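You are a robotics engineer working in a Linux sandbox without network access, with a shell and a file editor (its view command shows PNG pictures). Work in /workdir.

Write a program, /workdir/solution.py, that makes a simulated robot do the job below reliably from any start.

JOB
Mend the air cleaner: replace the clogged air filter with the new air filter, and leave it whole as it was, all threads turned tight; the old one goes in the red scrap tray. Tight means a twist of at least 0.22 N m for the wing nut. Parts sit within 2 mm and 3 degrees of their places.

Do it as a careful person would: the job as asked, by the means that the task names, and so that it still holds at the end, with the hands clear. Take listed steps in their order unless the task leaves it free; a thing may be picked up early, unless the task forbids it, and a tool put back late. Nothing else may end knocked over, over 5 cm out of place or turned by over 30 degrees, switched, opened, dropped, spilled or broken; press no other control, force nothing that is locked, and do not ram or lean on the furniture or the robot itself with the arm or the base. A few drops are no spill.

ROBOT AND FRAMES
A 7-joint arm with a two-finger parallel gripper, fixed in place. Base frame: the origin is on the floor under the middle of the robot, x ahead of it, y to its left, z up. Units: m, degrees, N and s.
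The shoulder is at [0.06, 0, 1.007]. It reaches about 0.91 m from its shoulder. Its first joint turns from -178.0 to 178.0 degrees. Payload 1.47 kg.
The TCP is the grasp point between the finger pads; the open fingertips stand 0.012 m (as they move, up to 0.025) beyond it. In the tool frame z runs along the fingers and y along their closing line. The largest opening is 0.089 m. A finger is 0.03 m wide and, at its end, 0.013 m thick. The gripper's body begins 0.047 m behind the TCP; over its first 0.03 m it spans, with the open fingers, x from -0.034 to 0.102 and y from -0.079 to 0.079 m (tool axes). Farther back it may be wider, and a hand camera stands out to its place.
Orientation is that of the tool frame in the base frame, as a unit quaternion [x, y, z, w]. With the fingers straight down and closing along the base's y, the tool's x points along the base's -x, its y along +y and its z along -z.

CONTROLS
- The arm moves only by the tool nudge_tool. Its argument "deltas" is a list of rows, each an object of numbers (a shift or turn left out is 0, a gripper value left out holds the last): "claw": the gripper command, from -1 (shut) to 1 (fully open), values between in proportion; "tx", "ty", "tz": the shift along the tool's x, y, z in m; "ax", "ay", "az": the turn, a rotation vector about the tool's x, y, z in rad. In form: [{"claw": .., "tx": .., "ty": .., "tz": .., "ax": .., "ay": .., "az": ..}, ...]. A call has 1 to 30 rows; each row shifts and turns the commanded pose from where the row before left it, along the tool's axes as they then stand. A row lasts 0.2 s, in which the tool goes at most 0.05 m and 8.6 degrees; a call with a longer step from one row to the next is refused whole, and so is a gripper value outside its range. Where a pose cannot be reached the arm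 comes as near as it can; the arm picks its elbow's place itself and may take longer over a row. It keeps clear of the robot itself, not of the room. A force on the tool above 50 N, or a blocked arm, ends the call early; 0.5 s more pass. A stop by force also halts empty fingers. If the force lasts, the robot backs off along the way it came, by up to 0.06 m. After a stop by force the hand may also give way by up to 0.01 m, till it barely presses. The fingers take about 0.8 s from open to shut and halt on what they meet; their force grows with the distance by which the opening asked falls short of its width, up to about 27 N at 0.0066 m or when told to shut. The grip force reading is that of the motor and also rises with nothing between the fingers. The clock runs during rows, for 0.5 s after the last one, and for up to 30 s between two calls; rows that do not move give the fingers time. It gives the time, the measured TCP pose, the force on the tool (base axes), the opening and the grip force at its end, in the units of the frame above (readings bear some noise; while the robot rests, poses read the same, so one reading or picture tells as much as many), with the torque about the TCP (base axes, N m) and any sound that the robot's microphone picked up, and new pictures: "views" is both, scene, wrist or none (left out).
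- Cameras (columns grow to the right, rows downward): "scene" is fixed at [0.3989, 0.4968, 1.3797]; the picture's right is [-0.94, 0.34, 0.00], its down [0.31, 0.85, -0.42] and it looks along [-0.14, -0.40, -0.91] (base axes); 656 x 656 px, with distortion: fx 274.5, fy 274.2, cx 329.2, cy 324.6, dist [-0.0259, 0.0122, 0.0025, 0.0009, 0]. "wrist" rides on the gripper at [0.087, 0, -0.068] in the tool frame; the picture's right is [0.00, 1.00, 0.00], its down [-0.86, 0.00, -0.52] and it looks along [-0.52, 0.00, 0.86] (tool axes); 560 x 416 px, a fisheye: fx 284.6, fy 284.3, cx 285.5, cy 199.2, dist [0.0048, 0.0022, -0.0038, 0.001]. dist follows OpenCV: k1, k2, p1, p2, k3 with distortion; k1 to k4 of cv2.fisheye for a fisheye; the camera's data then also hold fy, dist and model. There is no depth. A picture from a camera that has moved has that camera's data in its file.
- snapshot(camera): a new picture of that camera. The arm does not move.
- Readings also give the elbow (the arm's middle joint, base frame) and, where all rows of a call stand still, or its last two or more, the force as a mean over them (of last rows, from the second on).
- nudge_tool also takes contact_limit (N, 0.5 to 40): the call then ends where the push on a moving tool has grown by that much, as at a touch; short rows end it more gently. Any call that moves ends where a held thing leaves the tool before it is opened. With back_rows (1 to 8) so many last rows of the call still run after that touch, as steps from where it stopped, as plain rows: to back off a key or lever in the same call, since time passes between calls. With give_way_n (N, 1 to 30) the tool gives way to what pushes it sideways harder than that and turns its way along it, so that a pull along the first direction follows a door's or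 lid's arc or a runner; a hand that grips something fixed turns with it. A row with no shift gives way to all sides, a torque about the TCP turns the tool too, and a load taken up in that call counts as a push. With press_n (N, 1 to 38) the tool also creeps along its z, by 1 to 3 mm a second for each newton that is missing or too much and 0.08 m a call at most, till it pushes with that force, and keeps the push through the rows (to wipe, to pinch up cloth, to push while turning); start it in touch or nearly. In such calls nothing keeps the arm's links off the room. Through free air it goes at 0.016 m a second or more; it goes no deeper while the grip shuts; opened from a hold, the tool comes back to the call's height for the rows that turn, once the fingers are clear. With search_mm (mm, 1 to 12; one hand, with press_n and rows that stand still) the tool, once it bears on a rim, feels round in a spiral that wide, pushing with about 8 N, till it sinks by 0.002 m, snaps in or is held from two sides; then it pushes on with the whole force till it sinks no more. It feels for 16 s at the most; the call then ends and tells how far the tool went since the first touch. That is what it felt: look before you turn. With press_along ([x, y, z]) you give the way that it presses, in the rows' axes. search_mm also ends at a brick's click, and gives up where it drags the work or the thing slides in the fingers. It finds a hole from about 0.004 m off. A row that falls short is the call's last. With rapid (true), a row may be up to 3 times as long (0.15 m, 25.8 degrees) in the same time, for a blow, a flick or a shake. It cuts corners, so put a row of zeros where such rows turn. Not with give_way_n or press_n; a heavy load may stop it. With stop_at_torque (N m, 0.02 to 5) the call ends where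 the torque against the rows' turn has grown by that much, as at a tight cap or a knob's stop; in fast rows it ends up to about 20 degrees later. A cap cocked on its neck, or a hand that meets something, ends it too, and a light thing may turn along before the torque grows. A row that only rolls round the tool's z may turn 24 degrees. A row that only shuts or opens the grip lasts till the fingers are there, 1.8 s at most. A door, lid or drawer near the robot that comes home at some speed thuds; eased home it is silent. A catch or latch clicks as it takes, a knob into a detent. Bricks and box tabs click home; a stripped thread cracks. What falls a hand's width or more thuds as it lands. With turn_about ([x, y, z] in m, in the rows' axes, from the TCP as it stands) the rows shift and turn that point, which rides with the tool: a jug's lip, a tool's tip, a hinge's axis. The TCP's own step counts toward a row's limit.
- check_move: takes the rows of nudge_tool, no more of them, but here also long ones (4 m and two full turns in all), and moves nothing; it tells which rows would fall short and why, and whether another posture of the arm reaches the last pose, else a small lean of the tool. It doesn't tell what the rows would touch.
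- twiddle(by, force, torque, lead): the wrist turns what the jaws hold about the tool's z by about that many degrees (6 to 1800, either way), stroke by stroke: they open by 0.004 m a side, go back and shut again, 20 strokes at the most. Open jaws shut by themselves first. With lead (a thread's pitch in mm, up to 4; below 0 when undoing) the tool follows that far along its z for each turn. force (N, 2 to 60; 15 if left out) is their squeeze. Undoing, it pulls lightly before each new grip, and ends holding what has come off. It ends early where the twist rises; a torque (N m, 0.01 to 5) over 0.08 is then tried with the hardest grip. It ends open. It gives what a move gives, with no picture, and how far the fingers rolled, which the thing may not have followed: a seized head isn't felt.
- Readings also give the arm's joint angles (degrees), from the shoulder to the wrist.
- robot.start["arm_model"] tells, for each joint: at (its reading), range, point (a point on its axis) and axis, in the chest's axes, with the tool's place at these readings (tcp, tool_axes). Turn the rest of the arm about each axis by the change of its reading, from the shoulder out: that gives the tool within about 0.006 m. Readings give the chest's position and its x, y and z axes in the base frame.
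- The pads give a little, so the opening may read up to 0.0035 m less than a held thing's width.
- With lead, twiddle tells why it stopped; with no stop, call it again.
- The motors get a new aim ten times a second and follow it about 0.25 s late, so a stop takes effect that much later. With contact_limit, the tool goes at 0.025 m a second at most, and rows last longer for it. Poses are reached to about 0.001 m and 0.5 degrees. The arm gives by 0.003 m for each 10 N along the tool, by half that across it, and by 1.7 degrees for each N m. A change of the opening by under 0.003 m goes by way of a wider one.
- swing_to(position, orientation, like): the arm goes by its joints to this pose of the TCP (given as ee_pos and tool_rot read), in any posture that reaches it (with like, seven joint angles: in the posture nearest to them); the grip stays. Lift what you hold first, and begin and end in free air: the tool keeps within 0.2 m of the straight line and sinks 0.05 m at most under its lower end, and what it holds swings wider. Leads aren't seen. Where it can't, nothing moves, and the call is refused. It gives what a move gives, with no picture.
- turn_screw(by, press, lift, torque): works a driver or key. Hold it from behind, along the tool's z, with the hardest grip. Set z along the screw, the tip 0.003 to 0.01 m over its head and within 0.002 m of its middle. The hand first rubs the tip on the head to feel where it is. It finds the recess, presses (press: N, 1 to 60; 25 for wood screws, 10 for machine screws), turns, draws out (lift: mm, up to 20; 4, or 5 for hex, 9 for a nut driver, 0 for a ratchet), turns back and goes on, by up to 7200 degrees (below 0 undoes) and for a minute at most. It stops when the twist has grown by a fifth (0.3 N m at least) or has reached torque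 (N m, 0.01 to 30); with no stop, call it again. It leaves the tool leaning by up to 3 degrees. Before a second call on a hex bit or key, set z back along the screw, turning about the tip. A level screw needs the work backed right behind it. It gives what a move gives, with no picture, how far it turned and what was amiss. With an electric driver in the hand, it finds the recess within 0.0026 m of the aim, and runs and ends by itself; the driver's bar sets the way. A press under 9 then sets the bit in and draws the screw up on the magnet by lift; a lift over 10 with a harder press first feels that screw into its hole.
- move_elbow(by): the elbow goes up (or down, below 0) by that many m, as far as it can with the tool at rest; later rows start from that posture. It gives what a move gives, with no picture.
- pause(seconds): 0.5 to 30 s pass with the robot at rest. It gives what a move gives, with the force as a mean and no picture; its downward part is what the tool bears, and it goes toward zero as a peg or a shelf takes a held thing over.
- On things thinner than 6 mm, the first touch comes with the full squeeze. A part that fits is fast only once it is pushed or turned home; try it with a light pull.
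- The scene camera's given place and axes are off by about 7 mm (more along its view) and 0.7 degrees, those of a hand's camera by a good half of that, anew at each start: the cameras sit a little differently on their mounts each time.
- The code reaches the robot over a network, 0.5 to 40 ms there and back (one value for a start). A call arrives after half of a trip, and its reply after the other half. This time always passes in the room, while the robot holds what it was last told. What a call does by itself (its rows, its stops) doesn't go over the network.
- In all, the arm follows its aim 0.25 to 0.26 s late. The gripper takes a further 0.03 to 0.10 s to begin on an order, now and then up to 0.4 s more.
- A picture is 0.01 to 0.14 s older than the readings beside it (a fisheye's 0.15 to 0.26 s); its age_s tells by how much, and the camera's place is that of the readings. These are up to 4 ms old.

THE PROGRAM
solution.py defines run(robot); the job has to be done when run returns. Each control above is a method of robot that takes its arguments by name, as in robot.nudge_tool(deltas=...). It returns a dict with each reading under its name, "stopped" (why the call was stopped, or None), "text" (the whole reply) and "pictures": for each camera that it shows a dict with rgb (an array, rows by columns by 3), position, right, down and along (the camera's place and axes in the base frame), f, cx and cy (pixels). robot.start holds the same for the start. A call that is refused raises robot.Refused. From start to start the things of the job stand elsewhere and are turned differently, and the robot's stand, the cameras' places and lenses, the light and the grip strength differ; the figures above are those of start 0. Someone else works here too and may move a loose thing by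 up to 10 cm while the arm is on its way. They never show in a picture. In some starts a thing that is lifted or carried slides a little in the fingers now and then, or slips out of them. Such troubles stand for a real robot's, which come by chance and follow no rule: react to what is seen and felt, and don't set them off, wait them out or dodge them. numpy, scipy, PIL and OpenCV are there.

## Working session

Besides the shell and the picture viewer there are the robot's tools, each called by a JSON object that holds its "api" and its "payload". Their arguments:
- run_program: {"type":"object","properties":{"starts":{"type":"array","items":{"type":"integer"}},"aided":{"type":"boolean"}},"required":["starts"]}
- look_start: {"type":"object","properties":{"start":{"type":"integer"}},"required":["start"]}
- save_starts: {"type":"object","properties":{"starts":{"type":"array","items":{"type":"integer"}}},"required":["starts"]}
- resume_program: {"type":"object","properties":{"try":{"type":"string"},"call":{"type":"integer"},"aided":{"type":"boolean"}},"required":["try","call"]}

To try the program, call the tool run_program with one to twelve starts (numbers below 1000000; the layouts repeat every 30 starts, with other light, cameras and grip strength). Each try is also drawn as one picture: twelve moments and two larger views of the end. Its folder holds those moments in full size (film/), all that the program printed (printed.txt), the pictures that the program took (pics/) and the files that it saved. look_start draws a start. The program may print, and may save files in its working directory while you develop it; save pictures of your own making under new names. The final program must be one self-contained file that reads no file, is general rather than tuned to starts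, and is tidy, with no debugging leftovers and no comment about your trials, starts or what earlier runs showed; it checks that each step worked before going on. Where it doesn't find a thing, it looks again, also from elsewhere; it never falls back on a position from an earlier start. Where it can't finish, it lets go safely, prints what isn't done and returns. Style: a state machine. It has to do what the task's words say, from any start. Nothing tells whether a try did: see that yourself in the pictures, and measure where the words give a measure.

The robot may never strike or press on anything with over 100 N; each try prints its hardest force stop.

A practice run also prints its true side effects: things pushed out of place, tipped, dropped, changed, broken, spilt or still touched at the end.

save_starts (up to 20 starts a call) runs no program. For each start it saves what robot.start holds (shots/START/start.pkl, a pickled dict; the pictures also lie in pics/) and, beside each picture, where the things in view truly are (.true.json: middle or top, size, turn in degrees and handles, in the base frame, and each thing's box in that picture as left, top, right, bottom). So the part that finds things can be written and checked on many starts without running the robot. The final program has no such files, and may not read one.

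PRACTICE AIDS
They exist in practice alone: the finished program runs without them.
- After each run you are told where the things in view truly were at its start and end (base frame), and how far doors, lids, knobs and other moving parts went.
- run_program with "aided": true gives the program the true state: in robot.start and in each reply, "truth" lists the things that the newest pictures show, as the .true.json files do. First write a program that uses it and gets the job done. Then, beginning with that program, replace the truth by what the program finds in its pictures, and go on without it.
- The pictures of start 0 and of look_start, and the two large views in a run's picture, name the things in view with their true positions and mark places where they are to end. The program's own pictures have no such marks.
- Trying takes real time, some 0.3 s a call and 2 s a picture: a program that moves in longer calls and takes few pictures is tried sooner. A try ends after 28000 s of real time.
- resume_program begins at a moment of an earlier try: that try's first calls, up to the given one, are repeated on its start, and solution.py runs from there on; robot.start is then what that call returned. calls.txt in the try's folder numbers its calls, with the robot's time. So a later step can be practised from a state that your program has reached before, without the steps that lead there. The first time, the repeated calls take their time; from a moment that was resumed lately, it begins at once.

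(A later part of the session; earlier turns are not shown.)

```bash
cd /workdir; ls; wc -l src/*.py; cat src/00_head.py src/10_geom.py src/15_fit.py src/17_parts.py
```

```text
dev
lay.py
pics
runs
shots
solution.py
src
src_v1
start0
   22 src/00_head.py
  185 src/10_geom.py
  116 src/15_fit.py
   92 src/17_parts.py
   96 src/20_find.py
   72 src/25_fallen.py
  106 src/30_bench.py
  184 src/50_arm.py
  388 src/60_hands.py
  360 src/70_job.py
 1621 total
"""Replace the air cleaner's clogged filter with the new one and close the cleaner again."""

from collections import Counter
from dataclasses import dataclass
from functools import cached_property
from itertools import product

import cv2
import numpy as np
from scipy import ndimage
from scipy.spatial.transform import Rotation

BENCH_Z = 0.74
TRAY_X, TRAY_Y, TRAY_H, TRAY_FLOOR = 0.0625, 0.08, 0.032, 0.744
PLATE_X, PLATE_Y, PLATE_H = 0.0755, 0.0645, 0.007
FILTER_R, FILTER_BORE, FILTER_H, CAP_H = 0.0292, 0.015, 0.07, 0.005
COVER_R, KNOB_R, ROOF_H, COVER_H = 0.052, 0.019, 0.040, 0.055
HUB_R, HUB_H, WING_R, NUT_H = 0.0072, 0.0098, 0.0188, 0.018
STUD_TOP, PITCH = 0.848, 0.001
TIGHT = 0.38
FULL_GAP = 0.089
CARRY_Z = 0.94
# ---------------------------------------------------------------- geometry

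UP = np.array([0.0, 0.0, 1.0])


def wrap(deg, period=360.0):
    return (deg + period / 2) % period - period / 2


def heading(deg):
    return np.array([np.cos(np.radians(deg)), np.sin(np.radians(deg)), 0.0])


def azimuth(v):
    return float(np.degrees(np.arctan2(v[1], v[0])))


def turn(axis, deg):
    return Rotation.from_rotvec(np.asarray(axis, float) * np.radians(deg)).as_matrix()


def at(xy, z):
    return np.array([xy[0], xy[1], z], float)


def flat(a, b):
    return float(np.hypot(a[0] - b[0], a[1] - b[1]))


def down(az, lean=0.0):
    """Fingers down, the hand's camera toward azimuth az; lean tips the fingers toward that side."""
    x = heading(az)
    return np.column_stack([x, np.cross(-UP, x), -UP]) @ turn([0, 1, 0], lean)


def tips(gap):
    """How far the fingertips stand beyond the TCP."""
    return float(np.interp(gap, [0.0, 0.04, 0.06, FULL_GAP], [0.0245, 0.024, 0.021, 0.012]))


def ring(radius, z, n=48):
    """Points and tangents of a circle about the z axis."""
    t = np.linspace(0, 2 * np.pi, n, endpoint=False)
    return (np.column_stack([radius * np.cos(t), radius * np.sin(t), np.full(n, z)]),
            np.column_stack([-np.sin(t), np.cos(t), np.zeros(n)]))


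class View:
    """A picture and its camera; mount is a correction (shift, rotation vector) in the camera's axes."""

    def __init__(self, picture, mount=None, fingers=()):
        self.picture = picture
        self.rgb = np.asarray(picture["rgb"], np.float32)
        self.focal = np.array([picture["f"], picture.get("fy", picture["f"])], float)
        self.middle = np.array([picture["cx"], picture["cy"]], float)
        self.dist = np.asarray(picture.get("dist", np.zeros(5)), float)
        self.fisheye = picture.get("model") == "fisheye"
        self.given = Rotation.from_matrix(np.column_stack([picture[k] for k in ("right", "down", "along")])).as_matrix()
        self.fingers = list(fingers)
        self.marks = None
        self.remount(np.zeros(6) if mount is None else mount)

    def remount(self, mount):
        self.origin = np.asarray(self.picture["position"], float) + self.given @ mount[:3]
        self.axes = self.given @ Rotation.from_rotvec(mount[3:]).as_matrix()

    def project(self, points):
        q = (np.asarray(points, float) - self.origin) @ self.axes
        k = self.dist
        if self.fisheye:
            r = np.hypot(q[..., 0], q[..., 1]) + 1e-12
            t = np.minimum(np.arctan2(r, q[..., 2]), 1.6)
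            s = t * t
            xy = q[..., :2] * (t * (1 + s * (k[0] + s * (k[1] + s * (k[2] + s * k[3])))) / r)[..., None]
        else:
            a, b = np.moveaxis(np.clip(q[..., :2] / np.maximum(q[..., 2:], 1e-6), -3, 3), -1, 0)
            s = a * a + b * b
            g = 1 + s * (k[0] + s * (k[1] + s * k[4]))
            xy = np.stack([a * g + 2 * k[2] * a * b + k[3] * (s + 2 * a * a),
                           b * g + k[2] * (s + 2 * b * b) + 2 * k[3] * a * b], -1)
        return xy * self.focal + self.middle

    def inside(self, uv, margin=2):
        h, w = self.rgb.shape[:2]
        return ((uv[..., 0] > margin) & (uv[..., 0] < w - 1 - margin)
                & (uv[..., 1] > margin) & (uv[..., 1] < h - 1 - margin))

    def shows(self, points, hiders=()):
        """Which of the points lie in the picture, clear of the hand and of the hiders."""
        seen = self.inside(self.project(points))
        for solid in self.fingers + list(hiders):
            seen[seen] = ~covered(self, points[seen], solid)
        return seen

    def beside(self, solids):
        """An image that is zero where the solids show, and one elsewhere."""
        image = np.ones(self.rgb.shape[:2], np.uint8)
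        for solid in solids:
            uv = self.project((solid[:, None] + solid).reshape(-1, 3) / 2)
            cv2.fillConvexPoly(image, cv2.convexHull(np.round(uv).astype(np.int32)), 0)
        return cv2.erode(image, np.ones((5, 5), np.uint8))

    def sample(self, image, points):
        return pick(image, self.project(points))

    @cached_property
    def tint(self):
        """Red and blue against green, as logarithms, which shade leaves unchanged."""
        log = np.log(cv2.GaussianBlur(self.rgb, (0, 0), 0.8) + 8.0)
        return np.dstack([log[..., 0] - log[..., 1], log[..., 2] - log[..., 1]])

    @cached_property
    def red(self):
        return ramp(self.tint[..., 0] - 0.5 * np.abs(self.tint[..., 1]), 0.3, 0.5)

    @cached_property
    def blue(self):
        return ramp(self.tint[..., 1] - 0.5 * self.tint[..., 0], 0.2, 0.45)

    @cached_property
    def brass(self):
        return ramp(-self.tint[..., 1], 0.27, 0.5) * ramp(-self.tint[..., 0], -0.55, -0.4)

    def blend(self, weights):
        """A mix of the channels over the brightness around."""
        around = cv2.GaussianBlur(self.rgb.mean(2), (0, 0), 6.0) + 10.0
        return cv2.GaussianBlur(self.rgb @ np.float32(weights), (0, 0), 0.6) / around

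    @cached_property
    def blueness(self):
        return self.blend([-0.6, -0.4, 1.0])

    @cached_property
    def warmth(self):
        return self.blend([0.7, 0.3, -1.0])

    @cached_property
    def redness(self):
        return self.blend([1.0, -0.8, -0.2])

    @cached_property
    def shades(self):
        """Brightness and blueness together, for edges between dull colours."""
        return np.dstack([self.blend([0.33, 0.33, 0.33]), 3 * self.blueness])

    @cached_property
    def dark(self):
        return ramp(-self.shades[..., 0], -0.75, -0.45)


def ramp(values, low, high):
    return np.clip((values - low) / (high - low), 0, 1).astype(np.float32)


def without_lines(image, width):
    return cv2.morphologyEx(image, cv2.MORPH_OPEN, cv2.getStructuringElement(cv2.MORPH_ELLIPSE, (width, width)))


def pick(image, uv):
    """Bilinear samples of an image at an array of pixel places; zero outside of it."""
    uv = np.asarray(uv, np.float32)
    count = uv.size // 2
    padded = np.zeros((-(-count // 1024) * 1024, 2), np.float32)
    padded[:count] = uv.reshape(-1, 2)
    out = cv2.remap(image, padded.reshape(-1, 1024, 2), None, cv2.INTER_LINEAR)
    return out.reshape(-1, *image.shape[2:])[:count].reshape(uv.shape[:-1] + image.shape[2:])


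class Grid:
    """A level grid of cells about a middle, with its columns along azimuth yaw."""

    def __init__(self, middle, half, cell, yaw=0.0):
        self.middle, self.cell, self.rot = at(middle, 0), cell, turn(UP, yaw)
        self.half = int(round(half / cell))
        steps = np.arange(-self.half, self.half + 1) * cell
        self.x, self.y = np.meshgrid(steps, steps)

    def points(self, z):
        return np.dstack([self.x, self.y, np.full_like(self.x, z)]) @ self.rot.T + self.middle

    def place(self, column, row, z):
        return self.rot @ [(column - self.half) * self.cell, (row - self.half) * self.cell, z] + self.middle

    def index(self, points):
        return ((np.asarray(points) - self.middle) @ self.rot)[..., :2] / self.cell + self.half


# ---------------------------------------------------------------- outlines

def box(x, y, z):
    return np.array([(a, b, c) for a in x for b in y for c in z], float)


def turned(*profile):
    """The corners of a round solid from its (radius, height) pairs."""
    return np.vstack([ring(radius, z)[0] for radius, z in profile])


def hull(view, solid):
    """The corners of a convex solid that make its outline, and their places in a pinhole picture."""
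    q = (solid - view.origin) @ view.axes
    xy = q[:, :2] / np.maximum(q[:, 2:], 1e-3)
    order = cv2.convexHull((xy * 1000).astype(np.float32), returnPoints=False)[:, 0]
    return solid[order], xy[order]


def covered(view, points, solid):
    q = (points - view.origin) @ view.axes
    xy = q[:, :2] / np.maximum(q[:, 2:], 1e-3)
    corners = hull(view, solid)[1]
    inward = (np.vstack([corners[1:], corners[:1]]) - corners)[:, ::-1] * [-1, 1]
    return (xy @ inward.T > (corners * inward).sum(1)).all(1)


def outline(view, solids, hiders=(), spacing=2.0):
    """Points and tangents of the outline of a group of convex solids, where no hider covers it."""
    points, tangents = [], []
    for solid in solids:
        corners = hull(view, solid)[0]
        corners = np.vstack([corners, corners[:1]])
        run = np.r_[0, np.cumsum(np.linalg.norm(np.diff(view.project(corners), axis=0), axis=1) + 1e-9)]
        stops = np.linspace(0, run[-1], int(np.clip(run[-1] / spacing, 8, 160)), endpoint=False) + 0.01
        side = np.searchsorted(run, stops) - 1
        along = corners[side + 1] - corners[side]
        here = corners[side] + along * ((stops - run[side]) / np.diff(run)[side])[:, None]
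        keep = view.inside(view.project(here), 8)
        for other in [s for s in solids if s is not solid] + list(hiders):
            keep &= ~covered(view, here, other)
        points.append(here[keep])
        tangents.append(along[keep] / np.linalg.norm(along[keep], axis=1, keepdims=True))
    return np.vstack(points), np.vstack(tangents)


def across(view, points, tangents):
    """The pixels of outline points and the outward normals there."""
    uv = view.project(points)
    along = view.project(points + 1e-4 * tangents) - uv
    return uv, along[:, ::-1] * [1, -1] / (np.linalg.norm(along, axis=1, keepdims=True) + 1e-12)


def edge_marks(view, image, points, tangents, reach):
    """The steepest fall of the image across each outline point: pixel, outward normal, steepness.

    In an image of several channels any change counts as a fall.
    """
    uv, normal = across(view, points, tangents)
    along = normal[:, ::-1] * [-1, 1]
    steps = np.arange(-reach - 1.0, reach + 1.25, 0.5)
    line = uv[:, None] + normal[:, None] * steps[:, None]
    profile = sum(pick(image, line + side * along[:, None]) for side in (-1, 0, 1)) / 3
    fall = profile[:, :-2] - profile[:, 2:]
    fall = np.linalg.norm(fall, axis=2) if fall.ndim == 3 else fall
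    best = np.argmax((fall * (1 - 0.4 * (steps[1:-1] / (reach + 0.5)) ** 2))[:, 1:-1], 1) + 1
    before, peak, after = (fall[np.arange(len(best)), best + k] for k in (-1, 0, 1))
    shift = np.clip(0.5 * (before - after) / np.minimum(before - 2 * peak + after, -1e-6), -1, 1)
    return uv + normal * (steps[best + 1] + 0.5 * shift)[:, None], normal, np.maximum(peak, 0)


def fit(place, sights, guess, spread, reaches):
    """Fits the outlines of parts to their pictures; gives the values and the share of the outlines that agrees.

    sights are (view, part) pairs, a part being a tuple of traces; place(values, view, part) gives the part's turn and shift.
    """
    guess, spread = np.asarray(guess, float), np.asarray(spread, float)
    scaled = np.zeros(len(guess))

    def misses(scaled, marks):
        poses = [place(guess + scaled * spread, view, part) for view, part, *_ in marks]
        return np.concatenate([((view.project(local @ rot.T + shift) - uv) * normal).sum(1)
                               for (rot, shift), (view, _, local, uv, normal, _) in zip(poses, marks)])

    for reach in reaches:
        marks = []
        for view, part in sights:
            rot, shift = place(guess + scaled * spread, view, part)
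            for trace in part:
                points, tangents = trace.seen(view, rot, shift)
                if len(points):
                    marks.append((view, part, (points - shift) @ rot, *edge_marks(view, getattr(view, trace.image), points, tangents, reach)))
        if not marks:
            return guess, 0.0
        miss, weight = misses(scaled, marks), np.minimum(np.concatenate([mark[-1] for mark in marks]) / 0.12, 1)
        slopes = np.column_stack([(misses(scaled + nudge, marks) - miss) / 1e-3 for nudge in 1e-3 * np.eye(len(guess))])
        step = np.zeros(len(guess))
        for _ in range(20):
            trusted = slopes.T * weight ** 2 / (1 + ((miss + slopes @ step) / max(reach / 4, 0.5)) ** 2)
            step = -np.linalg.solve(trusted @ slopes + np.eye(len(guess)), trusted @ miss + scaled)
        scaled += step
    agrees = (np.abs(misses(scaled, marks)) < 1.0) & (weight > 0.4)
    return guess + scaled * spread, float(agrees.sum() / max(len(agrees), 30))


class Trace:
    """The common outline of some convex solids, as it shows in one of a view's images."""

    def __init__(self, image, solids, hiders=()):
        self.image, self.solids, self.hiders = image, solids, hiders

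    def seen(self, view, rot, shift):
        solids, hiders = ([solid @ rot.T + shift for solid in group] for group in (self.solids, self.hiders))
        return outline(view, solids, hiders + view.fingers)


WING = np.array([(x, y, z) for y in (-0.00175, 0.00175)
                 for x, z in ((0.006, 0.0015), (0.0183, 0.011), (WING_R, 0.0168), (0.0136, NUT_H), (0.006, 0.0092))])
NUT_SOLIDS = [turned((HUB_R - 0.0002, 0), (HUB_R, HUB_H)), WING, WING * [-1, -1, 1]]
DOME = turned((COVER_R, 0), (COVER_R, 0.006), (0.048, 0.033), (0.0425, ROOF_H))
KNOB = turned((KNOB_R + 0.001, ROOF_H), (KNOB_R - 0.001, COVER_H))
PIPE = box((-0.016, 0.016), (0.04, 0.085), (0.005, 0.04))
HOUSING = [turned((0.055, 0.005), (0.055, 0.06), (0.046, 0.088)), turned((0.022, 0.088), (0.022, 0.121)), PIPE]
TRAY = ([box((-TRAY_X, TRAY_X), (-TRAY_Y, TRAY_Y), (0, TRAY_FLOOR - BENCH_Z))]
        + [box((x, 0.98 * x), (-TRAY_Y, TRAY_Y), (0, TRAY_H)) for x in (-TRAY_X, TRAY_X)]
        + [box((-TRAY_X, TRAY_X), (y, 0.98 * y), (0, TRAY_H)) for y in (-TRAY_Y, TRAY_Y)])
SLAB = box((-PLATE_X, PLATE_X), (-PLATE_Y, PLATE_Y), (0, PLATE_H))
BASE = [SLAB, turned((0.054, 0), (0.054, 0.047)), PIPE, turned((0.003, 0), (0.003, STUD_TOP - BENCH_Z))]
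BARREL = turned((FILTER_R, 0), (FILTER_R, FILTER_H))

PLATE = (Trace("blueness", [SLAB], HOUSING),)
NUT = (Trace("warmth", NUT_SOLIDS),)
COVER = (Trace("shades", [DOME, KNOB]),
         Trace("shades", [turned((0.0425, ROOF_H))], [KNOB]),
         Trace("shades", [turned((KNOB_R - 0.001, COVER_H))]),
         Trace("shades", [turned((0.0035, COVER_H))]))
FILTER = (Trace("redness", [turned((FILTER_R, FILTER_H - CAP_H), (FILTER_R, FILTER_H))]),
          Trace("redness", [turned((FILTER_R, 0), (FILTER_R, CAP_H))], [turned((FILTER_R, CAP_H), (FILTER_R, FILTER_H))]))


@dataclass(eq=False)
class Grip:
    """A way to hold a part. Leans are those of the hand against the part's axis."""

    width: float
    opening: float
    floor: float                # from the part's foot up to the fingertips
    leans: tuple = (0, 90)
    across: int = None          # the part's axis that the fingers close along, where it is not round
    misfit: float = 8.0         # how far the closing line may be off
    beside: float = 0.0         # from the fingers' middle to the part's axis
    corner: float = 0.009       # from the pad's middle to where a leaning pad takes the part

    def meeting(self, lean):
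        """The height on the part's axis, and the point in the tool's axes, that come together."""
        sine, cosine = np.sin(np.radians(lean)), np.cos(np.radians(lean))
        aside, deeper = self.corner * np.clip(3.3 * sine, -1, 1), 0.006 * sine ** 2
        return (self.floor + (0.015 - abs(aside)) * abs(sine) + deeper * cosine,
                np.array([-aside, self.beside, tips(self.width) - deeper]))

    def offset(self, az, lean):
        """From the foot of a standing part to the TCP."""
        height, pad = self.meeting(lean)
        return height * UP - down(az, lean) @ pad


@dataclass(eq=False)
class Kind:
    """A loose thing."""

    name: str
    solids: list
    traces: tuple = ()
    least: float = 0.0          # the share of its outline that must agree with a picture
    seat: float = 0.0           # the height of its foot on the cleaner
    rocks: float = 0.0          # the tilt from which it may be let go
    grips: tuple = ()           # the first is the usual one

    @property
    def grip(self):
        return self.grips[0]

    @property
    def shape(self):
        return NUT_SOLIDS if self is WING_NUT else self.solids

    @cached_property
    def radius(self):
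        return self.solids[0][:, 0].max()

    @cached_property
    def middle(self):
        return UP * np.vstack(self.solids)[:, 2].max() / 2


BY_WINGS = Grip(0.0035, 0.016, HUB_H + 0.0007, (0, 50), across=1, misfit=20)
BY_WING_TIPS = Grip(0.0035, 0.052, 0.007, (0, 180), across=0, misfit=90)
BY_KNOB = Grip(0.037, 0.060, ROOF_H + 0.0015)
BY_RIM = tuple(Grip(0.003, 0.022, 0.005, (120, 180), beside=side * 0.0505, corner=-0.009) for side in (-1, 1))
BY_BARREL = Grip(0.0567, 0.074, 0.042, (0, 120))

WING_NUT = Kind("wing nut", [turned((WING_R, 0), (WING_R, NUT_H))], NUT, 0.65, 0.842, 25, (BY_WINGS, BY_WING_TIPS))
LID = Kind("cover", [DOME, KNOB], COVER, 0.45, 0.787, 35, (BY_KNOB, *BY_RIM))
NEW_FILTER = Kind("new filter", [BARREL], FILTER, 0.55, 0.754, 22, (BY_BARREL,))
OLD_FILTER = Kind("clogged filter", [BARREL], FILTER, 0.45, 0.754, 180, (BY_BARREL,))
SCRAP_TRAY = Kind("scrap tray", TRAY)
```

```bash
cd /workdir; cat src/20_find.py src/25_fallen.py src/30_bench.py
```

```text
# ---------------------------------------------------------------- finding things

def peaks(view, votes, z, middle, half, cell, shape, yaws=(0.0,), count=3, apart=0.03):
    """The best places of a flat shape at height z, as (score, place, yaw).

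    votes is an image from 0 to 1; shape(x, y) gives masks, each with the weight of its mean vote.
    """
    grid, stencil = Grid(middle, half, cell), Grid((0, 0), 0.125, cell)
    points = grid.points(z)
    seen = view.shows(points).astype(np.float32)
    level = np.dstack([view.sample(votes, points) * seen, seen])

    def mean_vote(mask):
        total, share = cv2.split(cv2.filter2D(level, -1, mask / mask.sum(), borderType=cv2.BORDER_CONSTANT))
        return total / np.maximum(share, 0.5)

    scores = []
    for yaw in yaws:
        local = stencil.points(0.0) @ turn(UP, yaw)
        scores.append(sum(weight * mean_vote(mask) for weight, mask in shape(local[..., 0], local[..., 1])))
    best, which = np.max(scores, 0), np.argmax(scores, 0)
    found = []
    for _ in range(count):
        row, column = np.unravel_index(np.argmax(best), best.shape)
        found.append((float(best[row, column]), grid.place(column, row, BENCH_Z), float(yaws[which[row, column]])))
        best[np.hypot(grid.x - grid.x[row, column], grid.y - grid.y[row, column]) < apart] = -1
    return found


def tray_shape(x, y):
    out = np.maximum(abs(x) - TRAY_X, abs(y) - TRAY_Y)
    return (1.0, out < 0), (-0.6, (out > 0.003) & (out < 0.02))


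def plate_shape(x, y):
    out = np.maximum(abs(x) - PLATE_X, abs(y) - PLATE_Y)
    return (1.0, (out < 0) & (out > -0.015)), (-1.0, (out > 0) & (out < 0.015)), (-0.3, np.hypot(x, y) < 0.03)


def ring_shape(x, y):
    r = np.hypot(x, y)
    return (1.0, (r > FILTER_BORE) & (r < FILTER_R)), (-0.5, r < FILTER_BORE - 0.003), (-0.5, abs(r - FILTER_R - 0.005) < 0.004)


def hole_shape(x, y):
    r = np.hypot(x, y)
    return (1.0, r < 0.003), (-4.0, (r > 0.006) & (r < 0.015))


def nut_shape(x, y):
    r = np.hypot(x, y)
    wings = (r < WING_R) & (abs(y) < 0.003)
    return (0.8, r < HUB_R), (0.3, wings), (-1.0, (r > HUB_R + 0.005) & (r < WING_R) & (abs(y) > 0.006)), (-2.0, abs(r - WING_R - 0.009) < 0.004)


def find_trays(view, middle, half, count=1):
    return peaks(view, view.red, BENCH_Z + TRAY_H - 0.004, middle, half, 0.005, tray_shape, np.arange(0, 180, 6.0), count, 0.15)


def standing(z):
    return lambda values, view, part: (turn(UP, values[2]), at(values, z))


def best_standing(view, part, guesses, z, least):
    """Of the guesses (x, y, yaw), refined, the one whose outline agrees best, if by at least that share."""
    fits = [fit(standing(z), [(view, part)], guess, [0.01, 0.01, 15], (8, 4, 2)) for guess in guesses]
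    pose, agrees = max(fits, key=lambda f: f[1], default=(None, 0.0))
    return pose if agrees >= least else None


def find_cleaner(view, tray):
    """The cleaner's place and yaw, with its plate's long side toward the tray."""
    guesses = []
    for _, place, yaw in peaks(view, view.blue, BENCH_Z + PLATE_H, tray, 0.4, 0.003, plate_shape, np.arange(0, 180, 4.0)):
        toward = azimuth(tray - place)
        if 0.12 < flat(place, tray) < 0.34:
            guesses += [[place[0], place[1], toward + wrap(yaw + side - toward, 180)] for side in (0, 90)]
    return best_standing(view, PLATE, guesses, BENCH_Z, 0.5)


def find_part(kind, view, bench, around, half):
    """The place and yaw of a thing that stands on the bench near a point, or None."""
    if kind is SCRAP_TRAY:
        score, place, yaw = find_trays(view, around, half)[0]
        corners = box((-TRAY_X, TRAY_X), (-TRAY_Y, TRAY_Y), [TRAY_H]) @ turn(UP, yaw).T + place
        return np.array([place[0], place[1], yaw]) if score > 0.65 and view.shows(corners).sum() >= 2 else None
    if kind is WING_NUT:
        spots = peaks(view, view.brass, BENCH_Z + HUB_H, around, half, 0.002, nut_shape, np.arange(0, 180, 15.0), 4)
    elif kind is LID:
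        spots = peaks(view, view.dark, BENCH_Z + COVER_H, around, half, 0.0015, hole_shape, count=5)
    else:
        spots = peaks(view, view.red, BENCH_Z + FILTER_H, around, half, 0.002, ring_shape)
    guesses = [[place[0], place[1], yaw] for score, place, yaw in spots if score > 0.25 and bench.holds(place)]
    return best_standing(view, kind.traces, guesses, BENCH_Z, kind.least)


def blobs(views, bench, around, radius, count=3):
    """The places in space where the views agree best on a marked patch of about that radius."""
    grid = Grid(around, 0.35, 0.005)
    ground = grid.points(BENCH_Z)
    ground = ground[bench.holds(ground)]
    points = (ground + np.arange(0.005, 0.15, 0.005)[:, None, None] * UP).reshape(-1, 3)
    score = np.zeros(len(points))
    for view in views:
        size = view.focal[0] * radius / 0.3
        patch = cv2.GaussianBlur(view.marks, (0, 0), 0.6 * size) - cv2.GaussianBlur(view.marks, (0, 0), 1.5 * size)
        score += np.sqrt(np.maximum(view.sample(patch, points), 0))
    found = []
    for _ in range(count):
        found.append(points[np.argmax(score)])
        score[np.linalg.norm(points - found[-1], axis=1) < radius + 0.02] = 0
    return found


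def attitudes(kind):
    """Turns that cover the ways in which a part can lie."""
    tilts = (0, 45, 90) if kind.traces is FILTER else (0, 45, 90, 135, 180)
    spins = (0, 45, 90, 135) if kind is WING_NUT else (0,)
    return [turn(heading(az), tilt) @ turn(UP, spin)
            for tilt in tilts for az in (range(0, 360, 45) if tilt % 180 else (0,)) for spin in spins]


def likeness(kind, views, rot, middle):
    """How well the marks fill the part's outline in that pose and end at it."""
    total = 0.0
    for view in views:
        points, tangents = Trace("marks", kind.shape).seen(view, rot, middle - rot @ kind.middle)
        if len(points) > 8:
            uv, normal = across(view, points, tangents)
            depth = np.array([1.0, 2.0, 4.0])[:, None, None] * normal
            total += (pick(view.marks, uv - depth) - pick(view.marks, uv + depth)).sum() / (3 * max(len(points), 30))
    return total / len(views)


def find_fallen(kind, views, bench, around):
    """The turn and the foot of a part that lies anyhow near a point, or None."""
    for view in views:
        bench.mark(kind, view)
    sights = [(view, (Trace("marks", kind.shape),)) for view in views]

    def refined(rot, middle, reaches):
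        def pose(values):
            return Rotation.from_rotvec(values[3:]).as_matrix() @ rot, values[:3]

        def place(values, *_):
            turned_to, middle = pose(values)
            return turned_to, middle - turned_to @ kind.middle

        return pose(fit(place, sights, [*middle, 0, 0, 0], [0.01] * 3 + [0.4] * 3, reaches)[0])

    def merit(rot, middle):
        corners = body @ rot.T + middle
        return likeness(kind, views, rot, middle) - 8 * abs(min(max(room(corners).min(), 0), corners[:, 2].min() - BENCH_Z))

    def ranked(poses, count):
        return sorted(poses, key=lambda pose: -merit(*pose))[:count]

    room, body = bench.room(kind), np.vstack(kind.shape) - kind.middle
    radius, reach = (0.01, 5) if kind is WING_NUT else (kind.radius, 12)
    poses = []
    for middle in blobs(views, bench, around, radius):
        poses += ranked([(rot, middle) for rot in attitudes(kind)], 10)
        poses += ranked([(rot, at(middle, BENCH_Z - (body @ rot[2]).min())) for rot in attitudes(kind)], 4)
    poses = ranked([refined(*pose, (reach, reach, reach / 2)) for pose in poses], 5)
    rot, middle = ranked([refined(*pose, (reach / 2, 3, 2)) for pose in poses], 1)[0]
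    return rot, middle - rot @ kind.middle, merit(rot, middle)


# ---------------------------------------------------------------- the bench

class Bench:
    """A chart of the bench around the cleaner: where it is bare, and what stands in the hand's way."""

    CELL = 0.005
    BOARD_SLOPE, BOARD_H, STRANGER_H = 2.0, 0.27, 0.135

    def __init__(self, axis, yaw):
        self.grid = Grid(axis, 0.48, self.CELL, yaw)
        self.points = self.grid.points(BENCH_Z)
        self.like, self.unlike = np.zeros((2, *self.grid.x.shape))
        self.things = {}

    def put(self, name, solids, pose):
        self.things[name] = [solid @ turn(UP, pose[2]).T + at(pose, BENCH_Z) for solid in solids]

    def solids(self, but=None):
        return [solid for name, solids in self.things.items() if name != but for solid in solids]

    def tint(self, view):
        """The picture's tint and its brightness as a third channel, counted from those of the bench."""
        x, y = self.grid.x, self.grid.y
        known = self.bare() if self.like.any() else (np.hypot(x, y) < 0.14) & (y < 0.06)
        points = self.points[known]
        points = points[view.shows(points, self.solids())]
        tint = np.dstack([view.tint, np.log(view.rgb[..., 1] + 8.0)])
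        usual = np.median(view.sample(tint, points) if len(points) else tint.reshape(-1, 3), 0)
        return cv2.GaussianBlur(tint, (0, 0), 1.5) - usual

    def mark(self, kind, view):
        """Gives the view an image of the patches that have the colour of a part."""
        red, blue, light = np.moveaxis(self.tint(view), -1, 0)
        if kind is WING_NUT:
            view.marks = view.brass * view.beside(self.things.get(NEW_FILTER, []))
        elif kind is NEW_FILTER:
            view.marks = np.maximum(view.brass, view.red * view.beside(self.things[SCRAP_TRAY])) * ramp(light, -1.0, -0.6)
        elif kind is OLD_FILTER:
            brown = ramp(red, 0.08, 0.16) * ramp(-red, -0.8, -0.65) * ramp(blue, -0.45, -0.3) * ramp(-light, 0.15, 0.4)
            view.marks = without_lines(brown, 5)
        else:
            grey = ramp(blue, 0.025, 0.06) * ramp(-blue, -0.3, -0.2) * ramp(-red, -0.14, -0.08) * ramp(light, -1.0, -0.7)
            view.marks = without_lines(grey, 9)

    def chart(self, views):
        tints = [self.tint(view) for view in views]
        self.like, self.unlike = np.zeros((2, *self.grid.x.shape))
        for view, tint in zip(views, tints):
            seen = view.shows(self.points, self.solids())
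            seen &= np.linalg.norm(view.project(self.points) - view.middle, axis=-1) < 0.95 * view.focal[0]
            red, blue, _ = np.moveaxis(view.sample(tint, self.points), -1, 0)
            like = (abs(red + 0.8 * blue) < 0.04 + 0.1 * np.maximum(red - blue, 0)) & (abs(red - blue - 0.12) < 0.2)
            self.like += seen & like
            self.unlike += seen & ~like

    def bare(self):
        bare = ndimage.median_filter(self.like > 0.7 * self.unlike, 3)
        labels = ndimage.label(ndimage.binary_opening(bare, iterations=2))[0]
        return ndimage.binary_propagation(labels == np.argmax(np.bincount(labels[labels > 0])), mask=bare)

    def top(self):
        """The cells of the bench's top, bare or not."""
        cells = np.argwhere(self.bare())[:, ::-1].astype(np.int32)
        return cv2.fillConvexPoly(np.zeros(self.like.shape, np.uint8), cv2.convexHull(cells), 1) > 0

    def holds(self, places):
        """Whether places lie over the open bench, the cleaner or the tray."""
        own = self.bare() | (self.footprints(self.solids()) > 0)
        near = ndimage.distance_transform_edt(~own) * self.CELL < 0.045
        return pick((near & self.top()).astype(np.float32), self.grid.index(places)) > 0.5

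    def footprints(self, solids):
        heights = np.zeros(self.like.shape)
        for solid in solids:
            corners = cv2.convexHull(np.round(self.grid.index(solid) * 16).astype(np.int32))
            mask = cv2.fillConvexPoly(np.zeros(heights.shape, np.uint8), corners, 1, shift=4)
            heights = np.maximum(heights, mask * (solid[:, 2].max() - BENCH_Z))
        return heights

    def heights(self, but=None):
        """How high things stand in each cell. Unknown ground behind the cleaner counts as a leaning board."""
        unknown = ndimage.binary_opening((self.unlike > 0) & ~self.bare(), iterations=2)
        behind = unknown & (self.grid.y > 0.07)
        stranger = ndimage.binary_dilation(unknown & self.top() & (self.grid.x < -0.3), iterations=5)
        heights = np.minimum(ndimage.distance_transform_edt(behind) * self.CELL * self.BOARD_SLOPE, self.BOARD_H)
        return np.maximum.reduce([heights, stranger * self.STRANGER_H, self.footprints(self.solids(but))])

    def room(self, but=None):
        """A function that gives the distance of points from the nearest thing; inside of one it is below zero."""
        free = (np.arange(60) + 0.5) * self.CELL > self.heights(but)[..., None]
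        distance = np.where(free, ndimage.distance_transform_edt(free) - 0.5, 0.5 - ndimage.distance_transform_cdt(~free)) * self.CELL

        def measure(points):
            cells = np.concatenate([self.grid.index(points)[..., ::-1], (points[..., 2:] - BENCH_Z) / self.CELL - 0.5], -1)
            return ndimage.map_coordinates(distance, np.moveaxis(cells, -1, 0), order=1, mode="nearest")
        return measure

    def free_spots(self, radius, but=None):
        """Places where a disc of that radius stands on bare bench, and the margin around it at each."""
        free = self.bare() & (self.heights(but) == 0)
        margin = (ndimage.distance_transform_edt(free) - 0.5) * self.CELL - radius
        near = (np.hypot(self.grid.x, self.grid.y) < 0.3) & (self.grid.y < 0.08)
        chosen = ((margin > 0.003) & near)[::2, ::2]
        return self.points[::2, ::2][chosen], margin[::2, ::2][chosen]
```

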